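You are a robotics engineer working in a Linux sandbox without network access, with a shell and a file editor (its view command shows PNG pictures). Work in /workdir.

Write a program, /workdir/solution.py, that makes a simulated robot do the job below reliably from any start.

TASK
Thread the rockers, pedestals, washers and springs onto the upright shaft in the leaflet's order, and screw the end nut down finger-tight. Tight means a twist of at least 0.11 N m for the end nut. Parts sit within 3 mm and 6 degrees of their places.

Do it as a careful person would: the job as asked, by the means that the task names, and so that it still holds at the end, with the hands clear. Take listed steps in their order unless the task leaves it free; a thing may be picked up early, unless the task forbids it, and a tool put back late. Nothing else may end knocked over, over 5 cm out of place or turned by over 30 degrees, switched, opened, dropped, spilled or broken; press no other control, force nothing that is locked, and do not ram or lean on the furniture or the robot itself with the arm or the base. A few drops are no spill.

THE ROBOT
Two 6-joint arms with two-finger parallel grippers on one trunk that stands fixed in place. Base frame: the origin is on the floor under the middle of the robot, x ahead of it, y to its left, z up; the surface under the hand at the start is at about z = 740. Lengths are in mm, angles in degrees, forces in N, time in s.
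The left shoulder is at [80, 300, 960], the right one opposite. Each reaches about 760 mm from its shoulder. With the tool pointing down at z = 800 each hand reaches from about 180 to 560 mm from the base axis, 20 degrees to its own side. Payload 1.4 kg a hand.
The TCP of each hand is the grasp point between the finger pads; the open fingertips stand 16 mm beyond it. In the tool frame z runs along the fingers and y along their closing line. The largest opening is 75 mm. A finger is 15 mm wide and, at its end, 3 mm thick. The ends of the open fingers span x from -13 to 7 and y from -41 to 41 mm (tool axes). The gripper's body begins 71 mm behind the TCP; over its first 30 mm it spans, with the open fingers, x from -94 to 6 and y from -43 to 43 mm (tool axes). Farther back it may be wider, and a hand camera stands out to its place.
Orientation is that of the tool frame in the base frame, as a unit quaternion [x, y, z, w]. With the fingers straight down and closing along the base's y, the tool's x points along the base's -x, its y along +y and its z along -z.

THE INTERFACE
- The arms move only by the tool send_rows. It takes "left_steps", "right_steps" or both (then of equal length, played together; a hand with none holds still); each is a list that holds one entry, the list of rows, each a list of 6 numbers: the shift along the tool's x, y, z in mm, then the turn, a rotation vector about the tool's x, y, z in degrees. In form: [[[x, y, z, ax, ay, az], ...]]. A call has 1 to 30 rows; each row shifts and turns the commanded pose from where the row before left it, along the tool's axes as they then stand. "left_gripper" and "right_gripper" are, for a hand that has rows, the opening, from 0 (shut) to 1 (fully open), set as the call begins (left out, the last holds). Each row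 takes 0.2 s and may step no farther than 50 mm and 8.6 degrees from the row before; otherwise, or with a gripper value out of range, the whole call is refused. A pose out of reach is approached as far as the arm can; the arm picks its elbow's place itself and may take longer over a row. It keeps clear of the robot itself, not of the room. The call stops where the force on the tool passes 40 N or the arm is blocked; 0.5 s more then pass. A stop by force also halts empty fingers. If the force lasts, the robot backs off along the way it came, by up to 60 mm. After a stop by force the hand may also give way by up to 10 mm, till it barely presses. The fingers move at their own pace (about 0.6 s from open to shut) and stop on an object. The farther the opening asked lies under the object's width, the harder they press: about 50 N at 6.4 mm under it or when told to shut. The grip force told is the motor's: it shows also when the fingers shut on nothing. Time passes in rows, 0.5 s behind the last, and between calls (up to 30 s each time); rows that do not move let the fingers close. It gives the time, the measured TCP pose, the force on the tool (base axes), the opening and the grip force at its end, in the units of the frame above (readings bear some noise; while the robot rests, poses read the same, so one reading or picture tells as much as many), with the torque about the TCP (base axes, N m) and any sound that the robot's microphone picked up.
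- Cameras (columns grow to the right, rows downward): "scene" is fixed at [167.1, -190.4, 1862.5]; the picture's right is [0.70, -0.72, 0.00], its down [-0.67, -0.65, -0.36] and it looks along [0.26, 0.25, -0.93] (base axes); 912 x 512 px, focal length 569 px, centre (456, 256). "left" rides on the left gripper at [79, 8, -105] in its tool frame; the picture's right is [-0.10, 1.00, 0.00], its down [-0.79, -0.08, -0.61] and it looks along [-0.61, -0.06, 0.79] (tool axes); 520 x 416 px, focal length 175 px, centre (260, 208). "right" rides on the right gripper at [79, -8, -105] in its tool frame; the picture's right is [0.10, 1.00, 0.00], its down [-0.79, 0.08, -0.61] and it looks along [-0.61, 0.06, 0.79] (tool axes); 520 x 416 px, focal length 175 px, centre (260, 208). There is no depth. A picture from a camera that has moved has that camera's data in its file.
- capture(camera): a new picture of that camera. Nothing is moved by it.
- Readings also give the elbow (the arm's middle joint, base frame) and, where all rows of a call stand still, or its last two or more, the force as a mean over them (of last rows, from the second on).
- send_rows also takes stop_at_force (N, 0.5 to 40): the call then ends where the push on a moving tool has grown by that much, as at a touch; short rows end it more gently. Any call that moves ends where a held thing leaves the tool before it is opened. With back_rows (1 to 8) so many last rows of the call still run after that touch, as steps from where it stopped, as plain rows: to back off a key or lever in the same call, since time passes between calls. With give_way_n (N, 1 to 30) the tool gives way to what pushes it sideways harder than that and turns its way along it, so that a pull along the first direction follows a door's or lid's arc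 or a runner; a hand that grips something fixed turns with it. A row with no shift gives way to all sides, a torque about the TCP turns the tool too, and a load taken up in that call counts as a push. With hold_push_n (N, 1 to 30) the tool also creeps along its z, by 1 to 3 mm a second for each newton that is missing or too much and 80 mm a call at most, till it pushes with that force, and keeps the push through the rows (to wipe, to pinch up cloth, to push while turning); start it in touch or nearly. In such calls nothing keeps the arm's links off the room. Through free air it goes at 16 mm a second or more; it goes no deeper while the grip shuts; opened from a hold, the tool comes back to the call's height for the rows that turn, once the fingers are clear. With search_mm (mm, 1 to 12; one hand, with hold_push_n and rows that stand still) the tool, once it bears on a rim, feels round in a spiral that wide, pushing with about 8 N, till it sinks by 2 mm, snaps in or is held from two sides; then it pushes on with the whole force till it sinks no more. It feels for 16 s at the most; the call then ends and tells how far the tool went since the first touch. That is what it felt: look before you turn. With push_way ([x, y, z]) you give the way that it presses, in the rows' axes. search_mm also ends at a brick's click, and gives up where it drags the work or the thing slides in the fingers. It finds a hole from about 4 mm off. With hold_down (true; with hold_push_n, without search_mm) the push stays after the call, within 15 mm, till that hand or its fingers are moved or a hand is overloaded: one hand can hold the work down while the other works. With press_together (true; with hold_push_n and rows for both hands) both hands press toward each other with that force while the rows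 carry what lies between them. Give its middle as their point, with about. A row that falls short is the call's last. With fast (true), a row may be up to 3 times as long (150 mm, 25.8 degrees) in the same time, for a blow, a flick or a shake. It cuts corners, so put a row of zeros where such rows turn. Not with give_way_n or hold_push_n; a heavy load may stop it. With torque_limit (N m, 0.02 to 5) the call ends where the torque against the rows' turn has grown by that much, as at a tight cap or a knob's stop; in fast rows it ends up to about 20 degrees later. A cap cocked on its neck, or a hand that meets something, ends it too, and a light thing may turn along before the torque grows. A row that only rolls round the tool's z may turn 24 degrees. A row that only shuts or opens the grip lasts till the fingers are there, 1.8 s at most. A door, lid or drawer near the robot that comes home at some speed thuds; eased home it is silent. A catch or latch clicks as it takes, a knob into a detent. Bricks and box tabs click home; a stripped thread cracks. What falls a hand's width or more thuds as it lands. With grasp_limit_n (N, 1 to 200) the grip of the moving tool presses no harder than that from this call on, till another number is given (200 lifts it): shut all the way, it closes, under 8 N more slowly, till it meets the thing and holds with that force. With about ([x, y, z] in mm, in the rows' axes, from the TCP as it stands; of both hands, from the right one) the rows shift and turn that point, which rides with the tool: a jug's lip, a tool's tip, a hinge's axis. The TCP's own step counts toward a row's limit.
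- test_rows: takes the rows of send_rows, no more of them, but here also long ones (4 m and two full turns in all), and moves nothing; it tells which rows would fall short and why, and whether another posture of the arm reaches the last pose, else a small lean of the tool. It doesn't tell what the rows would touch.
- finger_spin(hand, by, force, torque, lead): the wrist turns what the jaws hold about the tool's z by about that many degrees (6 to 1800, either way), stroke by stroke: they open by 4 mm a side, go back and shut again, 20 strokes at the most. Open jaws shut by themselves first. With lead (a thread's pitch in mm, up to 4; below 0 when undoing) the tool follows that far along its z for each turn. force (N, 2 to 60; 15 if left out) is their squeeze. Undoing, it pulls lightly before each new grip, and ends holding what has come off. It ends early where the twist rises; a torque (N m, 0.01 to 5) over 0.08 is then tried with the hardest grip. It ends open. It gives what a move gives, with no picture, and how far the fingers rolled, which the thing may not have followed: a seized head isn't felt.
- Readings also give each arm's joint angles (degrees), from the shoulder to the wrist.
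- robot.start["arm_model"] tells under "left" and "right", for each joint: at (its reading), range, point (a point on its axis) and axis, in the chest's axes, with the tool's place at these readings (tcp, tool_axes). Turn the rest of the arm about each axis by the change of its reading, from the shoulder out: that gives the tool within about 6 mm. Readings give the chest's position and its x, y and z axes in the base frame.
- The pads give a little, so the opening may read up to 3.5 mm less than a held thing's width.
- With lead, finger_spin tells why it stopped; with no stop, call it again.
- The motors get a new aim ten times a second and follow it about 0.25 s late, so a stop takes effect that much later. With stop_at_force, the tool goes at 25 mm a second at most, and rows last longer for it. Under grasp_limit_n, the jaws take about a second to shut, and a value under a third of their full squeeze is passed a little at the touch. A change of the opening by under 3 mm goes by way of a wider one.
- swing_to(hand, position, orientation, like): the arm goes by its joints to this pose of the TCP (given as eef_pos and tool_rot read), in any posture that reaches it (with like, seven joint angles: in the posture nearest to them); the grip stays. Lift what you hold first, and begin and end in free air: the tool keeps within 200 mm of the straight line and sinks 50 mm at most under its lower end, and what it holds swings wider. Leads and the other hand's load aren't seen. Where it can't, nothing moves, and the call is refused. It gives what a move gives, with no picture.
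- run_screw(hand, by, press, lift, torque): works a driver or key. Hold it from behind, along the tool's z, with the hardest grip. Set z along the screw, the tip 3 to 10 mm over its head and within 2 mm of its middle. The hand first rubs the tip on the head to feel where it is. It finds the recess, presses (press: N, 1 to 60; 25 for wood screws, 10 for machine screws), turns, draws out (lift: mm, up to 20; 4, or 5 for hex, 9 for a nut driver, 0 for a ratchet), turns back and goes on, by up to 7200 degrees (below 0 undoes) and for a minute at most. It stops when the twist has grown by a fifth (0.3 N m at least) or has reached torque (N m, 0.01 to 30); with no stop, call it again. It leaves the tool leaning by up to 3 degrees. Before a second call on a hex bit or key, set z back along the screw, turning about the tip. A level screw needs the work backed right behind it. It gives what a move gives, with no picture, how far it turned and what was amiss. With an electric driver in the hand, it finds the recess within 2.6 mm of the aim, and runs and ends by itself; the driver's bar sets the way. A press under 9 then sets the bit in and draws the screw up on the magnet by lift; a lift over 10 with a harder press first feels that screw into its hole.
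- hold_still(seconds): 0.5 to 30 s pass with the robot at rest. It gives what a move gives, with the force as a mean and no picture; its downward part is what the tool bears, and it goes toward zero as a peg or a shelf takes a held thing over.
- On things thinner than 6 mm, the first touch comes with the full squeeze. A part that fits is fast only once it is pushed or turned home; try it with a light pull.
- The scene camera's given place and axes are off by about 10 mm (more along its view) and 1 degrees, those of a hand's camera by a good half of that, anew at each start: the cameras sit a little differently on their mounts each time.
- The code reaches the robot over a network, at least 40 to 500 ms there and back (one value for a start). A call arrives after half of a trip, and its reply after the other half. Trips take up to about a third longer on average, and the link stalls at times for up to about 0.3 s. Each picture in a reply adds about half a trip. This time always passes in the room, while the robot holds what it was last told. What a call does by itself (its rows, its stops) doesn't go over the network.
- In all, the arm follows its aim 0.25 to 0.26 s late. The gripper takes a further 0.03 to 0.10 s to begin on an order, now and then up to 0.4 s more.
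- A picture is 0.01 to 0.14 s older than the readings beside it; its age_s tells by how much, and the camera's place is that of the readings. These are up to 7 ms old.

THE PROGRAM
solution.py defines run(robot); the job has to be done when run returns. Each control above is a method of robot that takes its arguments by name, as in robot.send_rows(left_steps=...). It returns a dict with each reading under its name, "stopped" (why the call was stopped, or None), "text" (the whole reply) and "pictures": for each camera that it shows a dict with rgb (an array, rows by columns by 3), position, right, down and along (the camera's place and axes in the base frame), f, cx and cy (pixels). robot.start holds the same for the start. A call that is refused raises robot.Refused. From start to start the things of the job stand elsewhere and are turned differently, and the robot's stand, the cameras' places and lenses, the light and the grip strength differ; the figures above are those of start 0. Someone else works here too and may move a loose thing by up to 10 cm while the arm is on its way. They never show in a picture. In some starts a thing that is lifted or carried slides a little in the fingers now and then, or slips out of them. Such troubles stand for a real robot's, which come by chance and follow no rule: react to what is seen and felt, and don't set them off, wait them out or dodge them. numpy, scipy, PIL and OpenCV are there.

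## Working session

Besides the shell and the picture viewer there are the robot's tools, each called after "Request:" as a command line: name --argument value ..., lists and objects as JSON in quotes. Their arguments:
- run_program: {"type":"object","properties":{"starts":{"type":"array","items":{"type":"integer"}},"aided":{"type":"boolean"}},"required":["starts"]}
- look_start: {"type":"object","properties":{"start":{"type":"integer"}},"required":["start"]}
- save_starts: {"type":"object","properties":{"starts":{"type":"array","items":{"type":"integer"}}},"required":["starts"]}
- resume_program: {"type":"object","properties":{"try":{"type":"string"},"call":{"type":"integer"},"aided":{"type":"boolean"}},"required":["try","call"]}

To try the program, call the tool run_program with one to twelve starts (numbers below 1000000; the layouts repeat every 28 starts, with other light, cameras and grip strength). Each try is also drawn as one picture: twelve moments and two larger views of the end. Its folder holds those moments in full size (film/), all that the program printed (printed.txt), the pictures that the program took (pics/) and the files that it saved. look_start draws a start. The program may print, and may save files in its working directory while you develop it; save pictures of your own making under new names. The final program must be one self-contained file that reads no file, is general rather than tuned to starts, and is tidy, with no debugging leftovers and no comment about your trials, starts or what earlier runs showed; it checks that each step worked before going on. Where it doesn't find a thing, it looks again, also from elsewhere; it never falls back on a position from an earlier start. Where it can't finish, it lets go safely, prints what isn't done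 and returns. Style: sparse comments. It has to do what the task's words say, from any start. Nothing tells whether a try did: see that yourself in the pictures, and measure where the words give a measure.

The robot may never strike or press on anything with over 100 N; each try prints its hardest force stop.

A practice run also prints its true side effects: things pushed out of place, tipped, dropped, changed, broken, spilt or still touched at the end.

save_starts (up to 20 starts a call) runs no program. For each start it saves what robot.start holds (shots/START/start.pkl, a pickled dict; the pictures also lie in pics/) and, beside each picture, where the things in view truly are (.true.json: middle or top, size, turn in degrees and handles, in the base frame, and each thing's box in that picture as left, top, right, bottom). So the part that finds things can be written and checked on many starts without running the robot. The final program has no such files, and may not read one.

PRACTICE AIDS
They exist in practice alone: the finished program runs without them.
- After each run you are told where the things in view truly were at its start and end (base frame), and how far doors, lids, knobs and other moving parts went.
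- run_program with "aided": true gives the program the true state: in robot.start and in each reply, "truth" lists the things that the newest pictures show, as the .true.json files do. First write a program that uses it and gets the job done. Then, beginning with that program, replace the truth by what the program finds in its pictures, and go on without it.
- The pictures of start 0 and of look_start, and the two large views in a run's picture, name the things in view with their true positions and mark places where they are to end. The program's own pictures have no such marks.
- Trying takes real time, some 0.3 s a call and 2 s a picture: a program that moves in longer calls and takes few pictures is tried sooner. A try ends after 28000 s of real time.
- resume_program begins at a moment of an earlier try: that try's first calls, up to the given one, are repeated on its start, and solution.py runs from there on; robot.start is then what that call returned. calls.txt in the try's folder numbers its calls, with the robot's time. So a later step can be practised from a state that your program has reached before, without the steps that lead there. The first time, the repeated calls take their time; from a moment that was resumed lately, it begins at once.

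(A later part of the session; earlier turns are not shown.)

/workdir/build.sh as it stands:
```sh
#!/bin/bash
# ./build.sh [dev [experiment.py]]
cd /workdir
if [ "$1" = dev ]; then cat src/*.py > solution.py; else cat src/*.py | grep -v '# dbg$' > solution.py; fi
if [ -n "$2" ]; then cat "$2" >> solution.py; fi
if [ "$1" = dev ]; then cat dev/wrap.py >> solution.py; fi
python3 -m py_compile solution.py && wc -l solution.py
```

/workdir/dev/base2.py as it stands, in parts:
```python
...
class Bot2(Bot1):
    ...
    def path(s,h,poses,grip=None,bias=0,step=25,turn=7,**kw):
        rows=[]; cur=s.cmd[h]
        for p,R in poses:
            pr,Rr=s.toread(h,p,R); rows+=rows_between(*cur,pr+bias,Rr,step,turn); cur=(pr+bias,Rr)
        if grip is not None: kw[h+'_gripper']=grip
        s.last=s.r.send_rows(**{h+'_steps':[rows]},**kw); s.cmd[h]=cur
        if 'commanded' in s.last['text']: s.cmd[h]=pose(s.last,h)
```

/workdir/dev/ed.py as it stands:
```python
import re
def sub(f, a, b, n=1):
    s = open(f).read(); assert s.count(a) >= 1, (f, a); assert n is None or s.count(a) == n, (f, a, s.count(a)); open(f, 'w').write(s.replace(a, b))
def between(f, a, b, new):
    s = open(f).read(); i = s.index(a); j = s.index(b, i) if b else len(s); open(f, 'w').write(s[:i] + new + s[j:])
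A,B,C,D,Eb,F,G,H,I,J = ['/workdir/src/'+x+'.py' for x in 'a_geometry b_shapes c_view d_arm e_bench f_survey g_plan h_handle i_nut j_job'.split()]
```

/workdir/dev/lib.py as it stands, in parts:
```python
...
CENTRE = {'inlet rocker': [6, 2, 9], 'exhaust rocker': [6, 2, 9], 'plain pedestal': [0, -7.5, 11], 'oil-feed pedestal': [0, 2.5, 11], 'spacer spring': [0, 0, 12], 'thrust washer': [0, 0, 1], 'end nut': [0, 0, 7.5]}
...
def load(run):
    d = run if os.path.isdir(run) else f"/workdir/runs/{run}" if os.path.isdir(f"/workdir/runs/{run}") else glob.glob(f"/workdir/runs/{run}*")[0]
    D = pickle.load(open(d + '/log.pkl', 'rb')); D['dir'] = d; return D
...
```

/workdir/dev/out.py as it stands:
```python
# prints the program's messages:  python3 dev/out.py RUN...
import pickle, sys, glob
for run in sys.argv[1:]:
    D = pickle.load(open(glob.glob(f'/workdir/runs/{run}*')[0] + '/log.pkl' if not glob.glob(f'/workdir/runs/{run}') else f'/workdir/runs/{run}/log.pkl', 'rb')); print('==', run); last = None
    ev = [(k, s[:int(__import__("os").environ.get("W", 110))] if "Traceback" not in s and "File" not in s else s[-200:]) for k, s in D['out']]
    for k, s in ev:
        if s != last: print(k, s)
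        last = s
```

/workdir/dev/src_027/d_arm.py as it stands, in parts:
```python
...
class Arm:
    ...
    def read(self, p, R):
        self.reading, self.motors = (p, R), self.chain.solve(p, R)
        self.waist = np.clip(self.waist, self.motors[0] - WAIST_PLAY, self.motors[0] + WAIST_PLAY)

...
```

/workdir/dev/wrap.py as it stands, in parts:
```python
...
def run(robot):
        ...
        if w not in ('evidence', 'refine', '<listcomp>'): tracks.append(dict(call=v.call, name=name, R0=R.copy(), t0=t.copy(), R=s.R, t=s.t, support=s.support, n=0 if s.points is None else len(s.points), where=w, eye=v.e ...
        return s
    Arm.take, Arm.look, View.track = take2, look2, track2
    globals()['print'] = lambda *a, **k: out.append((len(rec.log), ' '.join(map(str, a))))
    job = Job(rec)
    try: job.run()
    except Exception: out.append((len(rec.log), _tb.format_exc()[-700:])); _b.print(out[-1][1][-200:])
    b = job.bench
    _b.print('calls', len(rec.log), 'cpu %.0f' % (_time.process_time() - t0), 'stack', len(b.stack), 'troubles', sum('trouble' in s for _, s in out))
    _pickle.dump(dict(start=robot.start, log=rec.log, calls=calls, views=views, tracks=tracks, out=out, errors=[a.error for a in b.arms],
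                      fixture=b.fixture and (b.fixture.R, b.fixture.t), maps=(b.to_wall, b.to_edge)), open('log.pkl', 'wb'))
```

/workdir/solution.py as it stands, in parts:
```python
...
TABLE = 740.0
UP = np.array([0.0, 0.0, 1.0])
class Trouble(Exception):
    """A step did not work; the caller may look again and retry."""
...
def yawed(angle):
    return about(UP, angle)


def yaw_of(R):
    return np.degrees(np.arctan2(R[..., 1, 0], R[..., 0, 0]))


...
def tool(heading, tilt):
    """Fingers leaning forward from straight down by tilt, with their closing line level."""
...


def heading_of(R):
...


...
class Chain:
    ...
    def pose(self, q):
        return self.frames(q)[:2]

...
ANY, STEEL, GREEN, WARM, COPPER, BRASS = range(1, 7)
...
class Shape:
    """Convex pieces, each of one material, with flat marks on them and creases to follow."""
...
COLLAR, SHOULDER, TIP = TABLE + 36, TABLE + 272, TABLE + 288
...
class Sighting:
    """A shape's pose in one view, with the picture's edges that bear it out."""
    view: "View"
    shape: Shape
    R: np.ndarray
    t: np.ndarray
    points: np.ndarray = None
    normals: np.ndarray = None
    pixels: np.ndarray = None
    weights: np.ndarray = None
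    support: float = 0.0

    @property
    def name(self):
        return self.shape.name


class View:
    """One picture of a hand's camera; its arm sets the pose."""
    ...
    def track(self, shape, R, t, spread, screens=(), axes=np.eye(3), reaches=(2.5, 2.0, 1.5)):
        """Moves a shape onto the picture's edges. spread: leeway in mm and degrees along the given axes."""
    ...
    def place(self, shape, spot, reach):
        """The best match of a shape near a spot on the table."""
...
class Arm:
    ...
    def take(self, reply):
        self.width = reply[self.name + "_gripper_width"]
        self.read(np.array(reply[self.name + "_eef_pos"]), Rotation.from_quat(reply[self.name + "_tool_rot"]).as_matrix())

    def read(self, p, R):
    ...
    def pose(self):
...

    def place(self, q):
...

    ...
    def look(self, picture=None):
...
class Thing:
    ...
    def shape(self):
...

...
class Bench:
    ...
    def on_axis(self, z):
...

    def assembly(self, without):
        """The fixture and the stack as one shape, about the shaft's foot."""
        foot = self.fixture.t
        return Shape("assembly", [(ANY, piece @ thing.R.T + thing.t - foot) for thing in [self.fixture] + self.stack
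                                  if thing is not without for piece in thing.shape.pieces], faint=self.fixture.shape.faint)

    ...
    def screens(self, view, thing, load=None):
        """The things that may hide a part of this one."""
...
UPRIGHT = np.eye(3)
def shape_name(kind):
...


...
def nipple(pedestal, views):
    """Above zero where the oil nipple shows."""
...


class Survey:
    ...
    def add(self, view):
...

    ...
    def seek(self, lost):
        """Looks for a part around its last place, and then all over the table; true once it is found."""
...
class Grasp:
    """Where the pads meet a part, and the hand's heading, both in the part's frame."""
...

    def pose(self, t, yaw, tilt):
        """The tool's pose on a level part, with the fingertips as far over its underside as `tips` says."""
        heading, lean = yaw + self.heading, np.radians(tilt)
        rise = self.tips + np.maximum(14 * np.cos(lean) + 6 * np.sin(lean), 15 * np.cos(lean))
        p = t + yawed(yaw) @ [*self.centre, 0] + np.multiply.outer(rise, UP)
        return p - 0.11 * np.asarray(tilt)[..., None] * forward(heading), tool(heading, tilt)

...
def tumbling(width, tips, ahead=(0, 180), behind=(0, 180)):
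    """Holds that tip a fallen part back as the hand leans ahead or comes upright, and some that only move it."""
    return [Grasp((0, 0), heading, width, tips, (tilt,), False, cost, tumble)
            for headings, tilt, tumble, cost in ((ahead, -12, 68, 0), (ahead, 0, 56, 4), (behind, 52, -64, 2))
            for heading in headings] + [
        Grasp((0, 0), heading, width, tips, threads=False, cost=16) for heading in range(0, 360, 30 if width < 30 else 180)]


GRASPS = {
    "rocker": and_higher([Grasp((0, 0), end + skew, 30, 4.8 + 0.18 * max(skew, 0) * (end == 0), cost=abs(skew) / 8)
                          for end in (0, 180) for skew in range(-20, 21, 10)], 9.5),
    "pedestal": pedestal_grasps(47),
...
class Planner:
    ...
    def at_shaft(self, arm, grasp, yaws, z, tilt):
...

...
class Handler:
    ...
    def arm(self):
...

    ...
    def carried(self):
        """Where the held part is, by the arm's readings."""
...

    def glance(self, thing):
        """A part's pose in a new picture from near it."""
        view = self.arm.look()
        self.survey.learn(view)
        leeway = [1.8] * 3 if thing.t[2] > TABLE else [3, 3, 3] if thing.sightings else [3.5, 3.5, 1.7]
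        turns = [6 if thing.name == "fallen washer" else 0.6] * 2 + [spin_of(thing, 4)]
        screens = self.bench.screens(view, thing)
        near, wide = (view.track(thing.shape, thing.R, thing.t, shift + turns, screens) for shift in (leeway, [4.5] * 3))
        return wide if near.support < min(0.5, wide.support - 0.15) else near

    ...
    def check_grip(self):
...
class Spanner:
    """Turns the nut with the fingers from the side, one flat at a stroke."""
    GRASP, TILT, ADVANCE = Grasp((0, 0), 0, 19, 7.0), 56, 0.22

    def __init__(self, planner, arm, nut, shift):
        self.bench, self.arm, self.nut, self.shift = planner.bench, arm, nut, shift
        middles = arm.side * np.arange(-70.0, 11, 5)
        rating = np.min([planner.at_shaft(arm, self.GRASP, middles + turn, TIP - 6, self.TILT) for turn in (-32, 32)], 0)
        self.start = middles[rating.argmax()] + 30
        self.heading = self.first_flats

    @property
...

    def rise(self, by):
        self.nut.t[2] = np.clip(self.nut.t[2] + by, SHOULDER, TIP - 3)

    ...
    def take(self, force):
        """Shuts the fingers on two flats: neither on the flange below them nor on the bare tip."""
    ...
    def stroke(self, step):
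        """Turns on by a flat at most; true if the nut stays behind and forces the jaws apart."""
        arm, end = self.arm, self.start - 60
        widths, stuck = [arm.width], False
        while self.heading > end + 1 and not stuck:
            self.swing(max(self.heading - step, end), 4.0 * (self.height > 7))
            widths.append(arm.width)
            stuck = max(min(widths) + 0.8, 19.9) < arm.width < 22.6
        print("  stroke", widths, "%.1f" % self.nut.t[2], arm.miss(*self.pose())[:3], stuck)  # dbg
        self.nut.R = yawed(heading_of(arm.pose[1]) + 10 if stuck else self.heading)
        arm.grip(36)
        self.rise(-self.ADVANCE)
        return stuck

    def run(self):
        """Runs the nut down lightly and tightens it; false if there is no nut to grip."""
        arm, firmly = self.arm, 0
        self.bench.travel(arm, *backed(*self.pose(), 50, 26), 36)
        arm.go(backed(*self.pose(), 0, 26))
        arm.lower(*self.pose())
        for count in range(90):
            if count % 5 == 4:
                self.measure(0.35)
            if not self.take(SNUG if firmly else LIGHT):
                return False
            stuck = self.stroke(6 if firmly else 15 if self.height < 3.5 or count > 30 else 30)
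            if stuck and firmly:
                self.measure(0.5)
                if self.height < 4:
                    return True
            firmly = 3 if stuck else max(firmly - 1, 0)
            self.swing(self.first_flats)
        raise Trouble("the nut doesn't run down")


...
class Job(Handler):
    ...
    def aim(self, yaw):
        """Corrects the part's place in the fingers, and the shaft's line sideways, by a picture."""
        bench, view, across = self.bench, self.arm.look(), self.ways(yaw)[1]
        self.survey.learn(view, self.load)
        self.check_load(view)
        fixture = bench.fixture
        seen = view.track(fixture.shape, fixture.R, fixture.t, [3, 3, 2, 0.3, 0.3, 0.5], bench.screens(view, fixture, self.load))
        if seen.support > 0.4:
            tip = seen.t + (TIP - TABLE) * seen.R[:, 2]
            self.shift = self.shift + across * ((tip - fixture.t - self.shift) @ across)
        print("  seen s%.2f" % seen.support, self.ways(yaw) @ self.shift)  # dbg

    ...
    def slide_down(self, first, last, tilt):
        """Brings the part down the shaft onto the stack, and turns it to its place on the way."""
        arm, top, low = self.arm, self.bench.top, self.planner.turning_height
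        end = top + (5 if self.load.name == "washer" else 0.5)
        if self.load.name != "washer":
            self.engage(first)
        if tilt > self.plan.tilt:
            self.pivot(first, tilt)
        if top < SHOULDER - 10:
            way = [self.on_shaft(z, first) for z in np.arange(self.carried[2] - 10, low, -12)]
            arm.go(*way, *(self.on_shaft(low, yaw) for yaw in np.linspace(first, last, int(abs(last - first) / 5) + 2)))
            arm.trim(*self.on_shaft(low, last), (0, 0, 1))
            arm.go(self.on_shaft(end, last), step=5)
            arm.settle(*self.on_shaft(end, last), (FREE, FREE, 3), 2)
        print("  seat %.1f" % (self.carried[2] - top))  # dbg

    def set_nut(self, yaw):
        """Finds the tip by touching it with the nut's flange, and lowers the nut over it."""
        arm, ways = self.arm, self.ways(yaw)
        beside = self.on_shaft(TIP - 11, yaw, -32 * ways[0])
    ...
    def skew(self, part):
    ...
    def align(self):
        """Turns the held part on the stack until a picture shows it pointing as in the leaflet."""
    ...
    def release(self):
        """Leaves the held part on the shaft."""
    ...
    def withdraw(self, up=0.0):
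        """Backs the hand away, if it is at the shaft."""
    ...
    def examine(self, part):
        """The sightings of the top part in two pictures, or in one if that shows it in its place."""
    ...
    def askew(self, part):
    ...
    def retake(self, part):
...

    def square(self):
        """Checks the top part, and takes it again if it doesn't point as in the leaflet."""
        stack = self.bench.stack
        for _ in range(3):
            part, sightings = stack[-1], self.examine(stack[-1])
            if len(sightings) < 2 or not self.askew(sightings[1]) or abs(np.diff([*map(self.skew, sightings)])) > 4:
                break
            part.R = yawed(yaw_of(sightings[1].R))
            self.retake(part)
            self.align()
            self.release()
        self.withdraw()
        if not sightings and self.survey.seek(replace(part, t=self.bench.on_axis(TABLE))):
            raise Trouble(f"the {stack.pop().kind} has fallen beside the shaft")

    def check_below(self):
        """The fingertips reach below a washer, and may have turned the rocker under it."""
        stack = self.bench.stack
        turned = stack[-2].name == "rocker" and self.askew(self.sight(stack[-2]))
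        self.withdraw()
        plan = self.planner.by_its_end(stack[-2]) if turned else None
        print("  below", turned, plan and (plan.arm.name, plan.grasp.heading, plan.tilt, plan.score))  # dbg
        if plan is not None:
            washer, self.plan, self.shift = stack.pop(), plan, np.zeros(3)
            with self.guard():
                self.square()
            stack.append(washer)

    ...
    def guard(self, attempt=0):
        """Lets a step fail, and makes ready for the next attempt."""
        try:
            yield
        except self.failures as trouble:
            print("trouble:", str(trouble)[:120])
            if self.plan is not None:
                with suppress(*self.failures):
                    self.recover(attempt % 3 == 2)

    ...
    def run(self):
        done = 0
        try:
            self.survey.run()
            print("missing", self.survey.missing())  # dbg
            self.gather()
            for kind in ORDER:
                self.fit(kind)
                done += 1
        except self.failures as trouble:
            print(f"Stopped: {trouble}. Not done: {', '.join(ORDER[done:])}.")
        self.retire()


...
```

```bash
cd /workdir && export OMP_NUM_THREADS=1; cat > dev/troubles.py <<'E'
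# troubles and sounds of whole runs, with any tipped part that the truth lists soon after
exec(open('/workdir/dev/lib.py').read())
for run in sys.argv[1:]:
    if not os.path.exists(f'/workdir/runs/{run}/log.pkl'): continue
    D = load(run)
    if 'calls' not in D: continue
    rows = []
    for k, s in D['out']:
        if s.startswith(('trouble', 'Stopped')) or 'Traceback' in s or 'File' in s:
            j = max([i for i in D['calls'] if i <= k], default=0); c = D['calls'].get(j) or {}; L = c.get('load')
            tipped = {(t['name'][:9], int(t['tilt'])) for n, kw, r in D['log'][k:k + 8] for t in r.get('truth') or [] if t['name'] in CENTRE and t['tilt'] > 12}
            rows.append('   %d %s | %s %s %s' % (k, s[9:70], c.get('where', '')[-30:], L and '%s z%.0f' % (L[0], L[2][2]), tipped or ''))
    print(run, len(D['log'])); print('\n'.join(rows[:12])) if rows else None
E
python3 dev/troubles.py $(ls runs | grep -E '^0(1[4-9]|2[0-8])_' | grep -v -E '^0(20|23|24)_') | cut -c1-170
```

```text
016_start0 302
   126 the plain pedestal doesn't go onto the shaft | fit>thread>pass_rim>go plain pedestal z1011 
   184 the washer doesn't go onto the shaft | fit>thread>pass_rim>go washer z1011 
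   196 the washer doesn't go onto the shaft | fit>thread>pass_rim>go washer z1011 
   209 the washer doesn't go onto the shaft | fit>thread>pass_rim>go washer z1011 
   223 the washer doesn't go onto the shaft | fit>thread>pass_rim>go washer z1011 
   237 the washer doesn't go onto the shaft | fit>thread>pass_rim>go washer z1011 
   249 the washer doesn't go onto the shaft | fit>thread>pass_rim>go washer z1011 
   263 the washer doesn't go onto the shaft | fit>thread>pass_rim>go washer z1011 
   276 the washer doesn't go onto the shaft | fit>thread>pass_rim>go washer z1011 
   289 the washer doesn't go onto the shaft | fit>thread>pass_rim>go washer z1011 
   301 the washer doesn't go onto the shaft | fit>thread>pass_rim>go washer z1011 
   302  (most recent call last):
  File "solution.py", line 1758, in | fit>recover>go washer z1060 
016_start11 638
   360 the washer doesn't go onto the shaft | fit>thread>pass_rim>go washer z1011 
   374 the washer doesn't go onto the shaft | fit>thread>pass_rim>go washer z1013 
   453 the plain pedestal doesn't go onto the shaft | fit>thread>pass_rim>go plain pedestal z1011 
   544 the fingers didn't close on the nut | k>confirm>look_at>travel>sweep None 
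   638  (most recent call last):
  File "solution.py", line 1758, in | screw>stroke>go None 
016_start5 119
   119 l last):
  File "solution.py", line 1758, in run
    try: job | square>settle>go None 
016_start9 366
   56 the right arm stopped: stopped in row 1 (right hand): the hel | fit>thread>travel>sweep inlet rocker z811 
   242 the washer doesn't go onto the shaft | fit>thread>pass_rim>go washer z1011 
   255 the washer doesn't go onto the shaft | fit>thread>pass_rim>go washer z1011 
   268 the washer doesn't go onto the shaft | fit>thread>pass_rim>go washer z1011 
   282 the washer doesn't go onto the shaft | fit>thread>pass_rim>go washer z1011 
   296 the washer doesn't go onto the shaft | fit>thread>pass_rim>go washer z1011 
   310 the washer doesn't go onto the shaft | fit>thread>pass_rim>go washer z1011 
   324 the washer doesn't go onto the shaft | fit>thread>pass_rim>go washer z1012 
   337 the washer doesn't go onto the shaft | fit>thread>pass_rim>go washer z1011 
   351 the washer doesn't go onto the shaft | fit>thread>pass_rim>go washer z1012 
   365 the washer doesn't go onto the shaft | fit>thread>pass_rim>go washer z1012 
   366  (most recent call last):
  File "solution.py", line 1758, in | fit>recover>go washer z1054 
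017_start0 248
   66  the right arm stopped: stopped in row 1 (right hand): the fo | _run>_probe>go None 
   248  (most recent call last):
  File "solution.py", line 1838, in | k>confirm>look_at>travel>sweep None 
017_start11 214
   61  the right arm stopped: stopped in row 1 (right hand): the fo | _run>_probe>go None 
   214  (most recent call last):
  File "solution.py", line 1838, in | k>confirm>look_at>travel>sweep None 
018_start1 449
018_start11 381
018_start15 669
   136 the washer doesn't go onto the shaft | un>fit>thread>pass_shoulder>go washer z1026 
   200 the nut is not where it was | k>confirm>look_at>travel>sweep None 
   287 the nut doesn't go onto the tip | t>thread>set_nut>feel>touch>go nut z1021 
   353 the nut doesn't go onto the tip | t>thread>set_nut>feel>touch>go nut z1018 
   421 the nut doesn't go onto the tip | t>thread>set_nut>feel>touch>go nut z1020 
   669 t recent call last):
  File "solution.py", line 1890, in run
 | _run>screw>stroke>go None 
018_start19 422
019_start17 438
   176 no room to put the washer down | fit>fetch>pick>go washer z825 
   438 no clear way for the left arm | h>pick>hover>travel>park>sweep None 
   438 no clear way for the left arm | h>pick>hover>travel>park>sweep None 
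   438 no clear way for the left arm | h>pick>hover>travel>park>sweep None 
   438 no clear way for the left arm | h>pick>hover>travel>park>sweep None 
   438 no clear way for the left arm | h>pick>hover>travel>park>sweep None 
   438 no clear way for the left arm | h>pick>hover>travel>park>sweep None 
   438 no clear way for the left arm | h>pick>hover>travel>park>sweep None 
   438 no clear way for the left arm | h>pick>hover>travel>park>sweep None 
   438 no clear way for the left arm | h>pick>hover>travel>park>sweep None 
   438 no clear way for the left arm | h>pick>hover>travel>park>sweep None 
   438 no clear way for the left arm | h>pick>hover>travel>park>sweep None 
019_start27 875
019_start3 752
   597 the left arm stopped: stopped in row 10 (left hand): the held | it>fetch>put_down>travel>sweep plain pedestal z813 
   651 the left arm stopped: stopped in row 4 (left hand): the held  | fit>fetch>pick>go exhaust rocker z807 
   680 the exhaust rocker has left the fingers | fit>fetch>pick>go exhaust rocker z806 
   751 the nut can't be reached | >_t>thread>release>withdraw>go None 
   751 the nut can't be reached | >_t>thread>release>withdraw>go None 
   751 the nut can't be reached | >_t>thread>release>withdraw>go None 
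   751 the nut can't be reached | >_t>thread>release>withdraw>go None 
   751 the nut can't be reached | >_t>thread>release>withdraw>go None 
   751 the nut can't be reached | >_t>thread>release>withdraw>go None 
   751 the nut can't be reached | >_t>thread>release>withdraw>go None 
   751 the nut can't be reached | >_t>thread>release>withdraw>go None 
   751 the nut can't be reached | >_t>thread>release>withdraw>go None 
019_start7 1011
   559 the inlet rocker is not where it was | k>confirm>look_at>travel>sweep None 
   593 the plain pedestal is not where it was | k>confirm>look_at>travel>sweep None 
021_start17 996
   289 the left arm stopped: stopped in row 4 (left hand): the held  | fit>fetch>pick>go inlet rocker z807 
   965 the left arm stopped: stopped in row 1 (left hand): the held  | stroke>swing>go None 
021_start21 890
021_start3 739
   284 the oil pedestal is not where it was | k>confirm>look_at>travel>sweep None 
   305 the oil pedestal is not where it was | k>confirm>look_at>travel>sweep None 
   313 the oil pedestal is not where it was | k>confirm>look_at>travel>sweep None 
   340 the left arm stopped: stopped in row 6 (left hand): the force | fit>thread>slide_down>go oil pedestal z1002 
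   461 the spring doesn't go onto the shaft | ad>pass_shoulder>feel>touch>go spring z1021 {('spacer sp', 13)}
   485 the spring doesn't go onto the shaft | ad>pass_shoulder>feel>touch>go spring z1019 
   577 the right arm stopped: it fell short | fit>thread>align>settle>go inlet rocker z951 
   578 no clear way for the right arm | fit>recover>go inlet rocker z951 
   639 the exhaust rocker has left the fingers | fit>fetch>pick>go exhaust rocker z804 
   738 no clear way for the right arm | fit>square>withdraw>go None 
   738 no clear way for the right arm | fit>square>withdraw>go None 
   738 no clear way for the right arm | fit>square>withdraw>go None 
022_start27 979
   597 the fingers didn't close on the exhaust rocker | k>confirm>look_at>travel>sweep None 
022_start3 68
   68  (most recent call last):
  File "solution.py", line 2156, in | look_at>travel>sweep None 
022_start5 961
   441 the spring doesn't go onto the shaft | ad>pass_shoulder>feel>touch>go spring z1017 
   457 the spring doesn't go onto the shaft | ad>pass_shoulder>feel>touch>go spring z1017 
   472 the spring doesn't go onto the shaft | ad>pass_shoulder>feel>touch>go spring z1017 
025_start25 1056
   524 the right arm stopped: stopped in row 1 (right hand): the hel | fetch>handle>put_down>lower>go inlet rocker z758 
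025_start26 1008
   129 the left arm stopped: stopped in row 9 (left hand): the held  | >thread>come_over>travel>sweep plain pedestal z937 
   407 the exhaust rocker is not where it was | k>confirm>look_at>travel>sweep None 
025_start3 1064
   96 the nut is not where it was | k>confirm>look_at>travel>sweep None 
   178 the exhaust rocker has left the fingers | fit>fetch>handle>pick>go exhaust rocker z811 
   388 the oil pedestal is not where it was | k>confirm>look_at>travel>sweep None 
   396 the oil pedestal is not where it was | k>confirm>look_at>travel>sweep None 
   755 the nut is not where it was | over>seek>look_at>travel>sweep None 
   758 the nut can't be reached | ndle>seek>look_at>travel>sweep None 
026_start30 916
   481 the fingers didn't close on the inlet rocker | k>confirm>look_at>travel>sweep None 
026_start32 971
   91 the right arm stopped: stopped in row 4 (right hand): the hel | fit>fetch>handle>pick>go plain pedestal z811 
   387 the left arm stopped: it fell short | fit>square>withdraw>go None 
   570 the left arm stopped: stopped in row 4 (left hand): the held  | fit>fetch>handle>pick>go exhaust rocker z808 
   936 the left arm stopped: stopped in row 1 (left hand): the held  | stroke>swing>go None 
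026_start34 338
   150 the left arm stopped: it fell short | fit>square>withdraw>go None 
   294 the left arm stopped: it fell short | fit>square>withdraw>go None 
   299 the left arm stopped: it fell short | fit>square>withdraw>go None 
   303 the left arm stopped: it fell short | fit>square>examine>withdraw>go None 
   307 the left arm stopped: it fell short | fit>square>examine>withdraw>go None 
   311 the left arm stopped: it fell short | fit>square>examine>withdraw>go None 
   315 the left arm stopped: it fell short | fit>square>examine>withdraw>go None 
   316 the left arm stopped: it fell short | fit>square>examine>withdraw>go None 
   317 the left arm stopped: it fell short | fit>square>examine>withdraw>go None 
   318 the left arm stopped: it fell short | fit>square>examine>withdraw>go None 
   319 the left arm stopped: it fell short | fit>square>examine>withdraw>go None 
   322 the left arm stopped: it fell short | it>square>examine>travel>sweep None 
026_start36 879
027_start34 1028
   471 the washer doesn't go onto the shaft | ad>pass_shoulder>feel>touch>go washer z1021 
027_start38 899
   475 the fingers didn't close on the inlet rocker | k>confirm>look_at>travel>sweep None 
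027_start40 890
   90 the right arm stopped: stopped in row 4 (right hand): the hel | fit>fetch>handle>pick>go plain pedestal z808 
   474 the left arm stopped: it fell short | fit>fetch>handle>pick>lower>go None 
027_start41 946
027_start42 979
   547 the plain pedestal is not where it was | k>confirm>look_at>travel>sweep None 
   702 the fingers didn't close on the nut | k>confirm>look_at>travel>sweep None 
027_start44 953
028_start46 975
028_start51 948
028_start55 1031
```

```bash
cd /workdir && export OMP_NUM_THREADS=1; cat > dev/twist.py <<'E'
# twist about the shaft in the nut's last stroke, against the free strokes before it
exec(open('/workdir/dev/lib.py').read())
for run in sys.argv[1:]:
    D = load(run); rows = []
    for i, (n, kw, r) in enumerate(D['log'], 1):
        c = D['calls'].get(i)
        if c and 'stroke' in c['where']:
            h = c['arm']; lever = (c['axis'] - c['pose'][0]) * [1, 1, 0] / 1000
            T = np.array(r[h + '_wrist_torque']) - np.cross(lever, r[h + '_contact_force'])
            rows.append((c['where'].endswith('grip'), T[2], r[h + '_gripper_width'], r[h + '_gripper_force']))
    strokes, cur = [], []
    for g, *x in rows:
        if g: strokes.append(cur); cur = []
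        else: cur.append(x)
    free = [x[0] for s in strokes[5:-4] for x in s]
    if strokes: print(run, 'strokes', len(strokes), 'free %.2f+-%.2f' % (np.mean(free), np.std(free)), 'last', ' '.join('%.2f/%.1f/%.0fN' % tuple(x) for x in strokes[-1][-4:]))
E
python3 dev/twist.py $(ls runs | grep -E '^02[5-8]_' | grep -v 026_start34)
```

```text
025_start25 strokes 38 free 0.10+-0.04 last 0.50/19.8/31N 0.43/20.4/34N 0.28/20.9/31N
025_start26 strokes 38 free 0.10+-0.04 last 0.51/19.8/29N 0.48/20.0/33N
025_start3 strokes 38 free 0.13+-0.06 last 0.35/20.4/30N 0.32/20.6/32N 0.26/20.6/32N 0.21/21.0/31N
026_start30 strokes 38 free 0.11+-0.04 last 0.62/18.8/33N 0.52/20.0/33N
026_start32 strokes 40 free 0.13+-0.04 last 0.51/20.0/31N 0.30/20.3/31N
026_start36 strokes 38 free 0.13+-0.04 last 0.42/20.5/31N 0.47/20.8/33N
027_start34 strokes 38 free 0.13+-0.04 last 0.49/19.6/29N 0.54/20.0/32N
027_start38 strokes 38 free 0.11+-0.04 last 0.56/19.2/31N 0.66/19.9/35N 0.41/20.5/32N
027_start40 strokes 39 free 0.10+-0.04 last 0.18/18.2/26N 0.53/18.5/30N 0.59/19.6/34N 0.41/20.2/31N
027_start41 strokes 38 free 0.14+-0.05 last 0.51/19.9/30N 0.47/20.5/32N
027_start42 strokes 38 free 0.11+-0.04 last 0.27/18.1/31N 0.57/18.7/33N 0.53/19.5/32N 0.50/20.2/33N
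027_start44 strokes 39 free 0.12+-0.04 last 0.61/20.0/31N 0.53/20.5/34N
028_start46 strokes 38 free 0.13+-0.05 last 0.50/19.2/30N 0.47/20.1/34N
028_start51 strokes 38 free 0.12+-0.04 last 0.26/18.8/27N 0.59/19.4/30N 0.54/20.2/33N
028_start55 strokes 38 free 0.12+-0.04 last 0.62/19.1/31N 0.38/20.1/29N
```

```bash
cd /workdir && cat > /tmp/e.py <<'E'
exec(open('/workdir/dev/ed.py').read())
sub(D, '''        self.width = reply[self.name + "_gripper_width"]
        self.read(np.array(reply[self.name + "_eef_pos"]), Rotation.from_quat(reply[self.name + "_tool_rot"]).as_matrix())
''', '''        p, turn, self.width, torque = (
            reply[f"{self.name}_{key}"] for key in ("eef_pos", "tool_rot", "gripper_width", "wrist_torque"))
        self.twist = torque[2]
        self.read(np.array(p), Rotation.from_quat(turn).as_matrix())
''')
sub(I, '''    GRASP, TILT, ADVANCE = Grasp((0, 0), 0, 19, 7.0), 56, 0.22
''', '''    GRASP, TILT, ADVANCE, TIGHT = Grasp((0, 0), 0, 19, 7.0), 56, 0.22, 0.11
''')
sub(I, '''        rating = np.min([planner.at_shaft(arm, self.GRASP, middles + turn, TIP - 6, self.TILT) for turn in (-32, 32)], 0)
        self.start = middles[rating.argmax()] + 30
        self.heading = self.first_flats
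''', '''        ratings = [planner.at_shaft(arm, self.GRASP, middles + turn, TIP - 6, self.TILT) for turn in (-32, 32)]
        self.start = middles[np.min(ratings, 0).argmax()] + 30
        self.heading, self.twists = self.first_flats, []
''')
sub(I, '''    def rise(self, by):''', '''    @property
    def twist(self):
        """The hardest twist of late in N m, beyond what the joints' friction reads as."""
        return max(self.twists[-12:]) - np.percentile(self.twists, 35)

    def rise(self, by):''')
sub(I, '''        view = self.arm.look()
        seen = max((view.track(self.nut.shape, yawed(self.heading), self.nut.t + self.shift + up * UP, [0.7, 0.7, 0.6, 0.5, 0.5, 3])
                    for up in (-2.7, 0, 2.7)), key=lambda seen: seen.support)
''', '''        view, R, t = self.arm.look(), yawed(self.heading), self.nut.t + self.shift
        tries = [view.track(self.nut.shape, R, t + up * UP, [0.7, 0.7, 0.6, 0.5, 0.5, 3]) for up in (-2.7, 0, 2.7)]
        seen = max(tries, key=lambda seen: seen.support)
''')
sub(I, '''            widths.append(arm.width)
''', '''            widths.append(arm.width)
            self.twists.append(arm.twist)
''')
sub(I, '''                if self.height < 4:
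                    return True
''', '''                if self.height < 4 and self.twist > self.TIGHT:
                    print(f"The nut is down and holds against {self.twist:.2f} N m.")
                    return True
''')
sub(J, '''        print("  seat %.1f" % (self.carried[2] - top))  # dbg
''', '''        print("  seat %.1f" % (self.carried[2] - top))  # dbg
        self.check_grip()
        if self.carried[2] > end + 9:
            raise Trouble(f"the {self.load.kind} stops short of the stack")
''')
between(J, '    def square(self):', '    def check_below', '''    def square(self):
        """Checks the top part, and takes it again if it doesn't point as in the leaflet."""
        stack = self.bench.stack
        for retakes_left in (3, 2, 1, 0):
            part, sightings = stack[-1], self.examine(stack[-1])
            agreed = len(sightings) == 2 and abs(self.skew(sightings[0]) - self.skew(sightings[1])) < 4
            if not (agreed and self.askew(sightings[1]) and retakes_left):
                break
            part.R = yawed(yaw_of(sightings[1].R))
            self.retake(part)
            self.align()
            self.release()
        self.withdraw()
        if not sightings and self.survey.seek(replace(part, t=self.bench.on_axis(TABLE))):
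            raise Trouble(f"the {stack.pop().kind} has fallen beside the shaft")
        if not sightings or self.askew(sightings[-1]):
            print(f"Not confirmed: that the {part.kind}, part {len(stack)}, sits in its place.")

''')
sub(J, 'print("trouble:", str(trouble)[:120])', 'print(f"Retrying, as {str(trouble)[:120]}")')
sub(J, '''                done += 1
''', '''                done += 1
            print("All parts are on the shaft.")
''')
E
python3 /tmp/e.py; sed -i "s/sum('trouble' in s for _, s in out)/sum(s.startswith(('Retrying', 'Not conf', 'Stopped')) for _, s in out), [s for _, s in out if 'N m' in s]/" dev/wrap.py; sed -i "s/s.startswith(('trouble', 'Stopped'))/s.startswith(('trouble', 'Stopped', 'Retrying', 'Not conf'))/" dev/troubles.py
./build.sh; awk 'length > 120 {print FILENAME": "FNR": "length": "$0}' solution.py; cat > dev/unused.py <<'E'
import re, ast
s = open('/workdir/solution.py').read(); t = ast.parse(s); names = set()
for n in ast.walk(t):
    if isinstance(n, (ast.FunctionDef, ast.ClassDef)): names.add(n.name)
    if isinstance(n, ast.Name) and isinstance(n.ctx, ast.Store) and n.id.isupper(): names.add(n.id)
    if isinstance(n, ast.Attribute) and isinstance(n.ctx, ast.Store): names.add(n.attr)
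    if isinstance(n, ast.alias): names.add(n.asname or n.name)
print('once:', [n for n in names if len(re.findall(r'\b' + n + r'\b', s)) < 2])
loads = {n.attr for n in ast.walk(t) if isinstance(n, ast.Attribute) and isinstance(n.ctx, ast.Load)}
print('stored only:', {n.attr for n in ast.walk(t) if isinstance(n, ast.Attribute) and isinstance(n.ctx, ast.Store)} - loads)
for f in ast.walk(t):
    if isinstance(f, ast.FunctionDef):
        st = {n.id for n in ast.walk(f) if isinstance(n, ast.Name) and isinstance(n.ctx, ast.Store)} | {a.arg for a in f.args.args}
        ld = {n.id for n in ast.walk(f) if isinstance(n, ast.Name) and isinstance(n.ctx, ast.Load)}
        if st - ld - {'_', 'self'}: print(f.name, st - ld - {'_', 'self'})
E
python3 dev/unused.py
```

```text
2273 solution.py
solution.py: 593: 124:                  [-44, 0, -112, 48], [-44, 0, -150, 42], [35, 0, -125, 20], [72, 10, -118, 24], [72, -10, -118, 24]], float)
solution.py: 612: 122:         self.offsets, self.base, self.camera_shift, self.camera_turn, self.softness = np.split(self.error, [6, 9, 12, 15])
solution.py: 725: 122:             self.take(self.robot.swing_to(hand=self.name, position=p.tolist(), like=np.insert(self.motors, 2, 0).tolist(),
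solution.py: 856: 123:                                   if thing is not without for piece in thing.shape.pieces], faint=self.fixture.shape.faint)
solution.py: 1066: 127:             support = view.track(thing.shape, thing.R, thing.t, [2, 2, 1, 0.5, 0.5, 3], reaches=(1.5,)).support if edges else 0
solution.py: 1133: 122:         bench.things = [thing for thing in bench.things if thing.sightings or thing.name in ("washer", "rack", "fixture")]
solution.py: 1152: 124:                 seen = kept.track(thing.shape, thing.R, thing.t, [3, 3, 1.5, 0.6, 0.6, 2], bench.screens(view, thing, load))
solution.py: 1168: 122:             thing.name, thing.kind = ("oil pedestal",) * 2 if nipple(thing, views) > 0 else ("pedestal", "plain pedestal")
solution.py: 1346: 123:     ways = [(-25.5, 90, 54), (-25.5, 270, 54), (-2, 270, 32), (length / 2 - 31, 0, length), (length / 2 - 31, 180, length)]
solution.py: 1362: 124:         Grasp((0, 0), heading, width, tips, threads=False, cost=16) for heading in range(0, 360, 30 if width < 30 else 180)]
solution.py: 1648: 121:         near, wide = (view.track(thing.shape, thing.R, thing.t, shift + turns, screens) for shift in (leeway, [4.5] * 3))
solution.py: 1716: 125:         tries = [view.track(load.shape, R @ load.R, p + R @ load.t, leeway, axes=yawed(heading_of(R))) for leeway in leeways]
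solution.py: 1909: 129:         seen = view.track(fixture.shape, fixture.R, fixture.t, [3, 3, 2, 0.3, 0.3, 0.5], bench.screens(view, fixture, self.load))
solution.py: 2054: 124:         base = view.track(below, UPRIGHT, foot + self.shift, [2.5, 2.5, 2.5, 0.3, 0.3, 0.3], [(part.shape, part.R, part.t)])
once: []
stored only: set()
pose {'yaw'}
```

```bash
cd /workdir && cat > /tmp/e.py <<'E'
exec(open('/workdir/dev/ed.py').read())
sub(D, '''                 [-44, 0, -112, 48], [-44, 0, -150, 42], [35, 0, -125, 20], [72, 10, -118, 24], [72, -10, -118, 24]], float)''',
 '''                 [-44, 0, -112, 48], [-44, 0, -150, 42], [35, 0, -125, 20], [72, 10, -118, 24], [72, -10, -118, 24]],
                float)''')
sub(D, '''        self.offsets, self.base, self.camera_shift, self.camera_turn, self.softness = np.split(self.error, [6, 9, 12, 15])''',
 '''        self.offsets, self.base, self.eye_shift, self.lens_turn, self.softness = np.split(self.error, [6, 9, 12, 15])''')
sub(D, 'self.camera_shift', 'self.eye_shift'); sub(D, 'self.camera_turn', 'self.lens_turn')
sub(D, '''            self.take(self.robot.swing_to(hand=self.name, position=p.tolist(), like=np.insert(self.motors, 2, 0).tolist(),
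                                          orientation=Rotation.from_matrix(R).as_quat().tolist()))''',
'''            self.take(self.robot.swing_to(hand=self.name, position=p.tolist(),
                                          orientation=Rotation.from_matrix(R).as_quat().tolist(),
                                          like=np.insert(self.motors, 2, 0).tolist()))''')
sub(Eb, '''        foot = self.fixture.t
        return Shape("assembly", [(ANY, piece @ thing.R.T + thing.t - foot) for thing in [self.fixture] + self.stack
                                  if thing is not without for piece in thing.shape.pieces], faint=self.fixture.shape.faint)''',
'''        pieces = [(ANY, piece @ thing.R.T + thing.t - self.fixture.t)
                  for thing in [self.fixture] + self.stack if thing is not without for piece in thing.shape.pieces]
        return Shape("assembly", pieces, faint=self.fixture.shape.faint)''')
sub(F, '''            support = view.track(thing.shape, thing.R, thing.t, [2, 2, 1, 0.5, 0.5, 3], reaches=(1.5,)).support if edges else 0
''', '''            support = edges and view.track(thing.shape, thing.R, thing.t, [2, 2, 1, 0.5, 0.5, 3], reaches=[1.5]).support
''')
sub(F, '''        bench.things = [thing for thing in bench.things if thing.sightings or thing.name in ("washer", "rack", "fixture")]''',
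'''        bench.things = [thing for thing in bench.things
                        if thing.sightings or thing.name in ("washer", "rack", "fixture")]''')
sub(F, '''                seen = kept.track(thing.shape, thing.R, thing.t, [3, 3, 1.5, 0.6, 0.6, 2], bench.screens(view, thing, load))''',
'''                screens = bench.screens(view, thing, load)
                seen = kept.track(thing.shape, thing.R, thing.t, [3, 3, 1.5, 0.6, 0.6, 2], screens)''')
sub(F, '''            thing.name, thing.kind = ("oil pedestal",) * 2 if nipple(thing, views) > 0 else ("pedestal", "plain pedestal")''',
'''            thing.kind = "oil pedestal" if nipple(thing, views) > 0 else "plain pedestal"
            thing.name = shape_name(thing.kind)''')
sub(G, '''    ways = [(-25.5, 90, 54), (-25.5, 270, 54), (-2, 270, 32), (length / 2 - 31, 0, length), (length / 2 - 31, 180, length)]''',
'''    middle = length / 2 - 31
    ways = [(-25.5, 90, 54), (-25.5, 270, 54), (-2, 270, 32), (middle, 0, length), (middle, 180, length)]''')
between(G, '''    return [Grasp((0, 0), heading, width, tips, (tilt,), False, cost, tumble)''', '\n\nGRASPS = {', '''    tipping = [Grasp((0, 0), heading, width, tips, (tilt,), False, cost, tumble)
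               for headings, tilt, tumble, cost in ((ahead, -12, 68, 0), (ahead, 0, 56, 4), (behind, 52, -64, 2))
               for heading in headings]
    return tipping + [Grasp((0, 0), heading, width, tips, threads=False, cost=16)
                      for heading in range(0, 360, 30 if width < 30 else 180)]
''')
sub(G, '''    def pose(self, t, yaw, tilt):
        R = tool(self.heading, tilt) @ yawed(self.roll)''', '''    def pose(self, t, _yaw, tilt):
        R = tool(self.heading, tilt) @ yawed(self.roll)''')
sub(H, '''        near, wide = (view.track(thing.shape, thing.R, thing.t, shift + turns, screens) for shift in (leeway, [4.5] * 3))''',
'''        near, wide = (view.track(thing.shape, thing.R, thing.t, shifts + turns, screens)
                      for shifts in (leeway, [4.5] * 3))''')
sub(H, '''        tries = [view.track(load.shape, R @ load.R, p + R @ load.t, leeway, axes=yawed(heading_of(R))) for leeway in leeways]''',
'''        axes = yawed(heading_of(R))
        tries = [view.track(load.shape, R @ load.R, p + R @ load.t, leeway, axes=axes) for leeway in leeways]''')
sub(J, '''        fixture = bench.fixture
        seen = view.track(fixture.shape, fixture.R, fixture.t, [3, 3, 2, 0.3, 0.3, 0.5], bench.screens(view, fixture, self.load))''',
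'''        fixture, screens = bench.fixture, bench.screens(view, bench.fixture, self.load)
        seen = view.track(fixture.shape, fixture.R, fixture.t, [3, 3, 2, 0.3, 0.3, 0.5], screens)''')
sub(J, '''        base = view.track(below, UPRIGHT, foot + self.shift, [2.5, 2.5, 2.5, 0.3, 0.3, 0.3], [(part.shape, part.R, part.t)])''',
'''        base = view.track(below, UPRIGHT, foot + self.shift, [2.5] * 3 + [0.3] * 3, [(part.shape, part.R, part.t)])''')
E
python3 /tmp/e.py; ./build.sh; awk 'length > 120 {print FILENAME": "FNR": "length": "$0}' solution.py; python3 dev/unused.py; grep -l camera_shift dev/*.py; for r in $(ls runs | grep -E '^02[5-8]_'); do python3 dev/out.py $r | grep seat | awk '{printf "%s\n", $3}'; done | sort -n | awk '{a[NR]=$1} END {print a[1], a[2], a[int(NR/2)], a[NR-3], a[NR-2], a[NR-1], a[NR]}'; ./build.sh dev
```

```text
2282 solution.py
once: []
stored only: set()
pose {'_yaw'}
dev/sv.py
-1.5 -0.7 1.8 7.5 7.5 7.7 7.8
2348 solution.py
```

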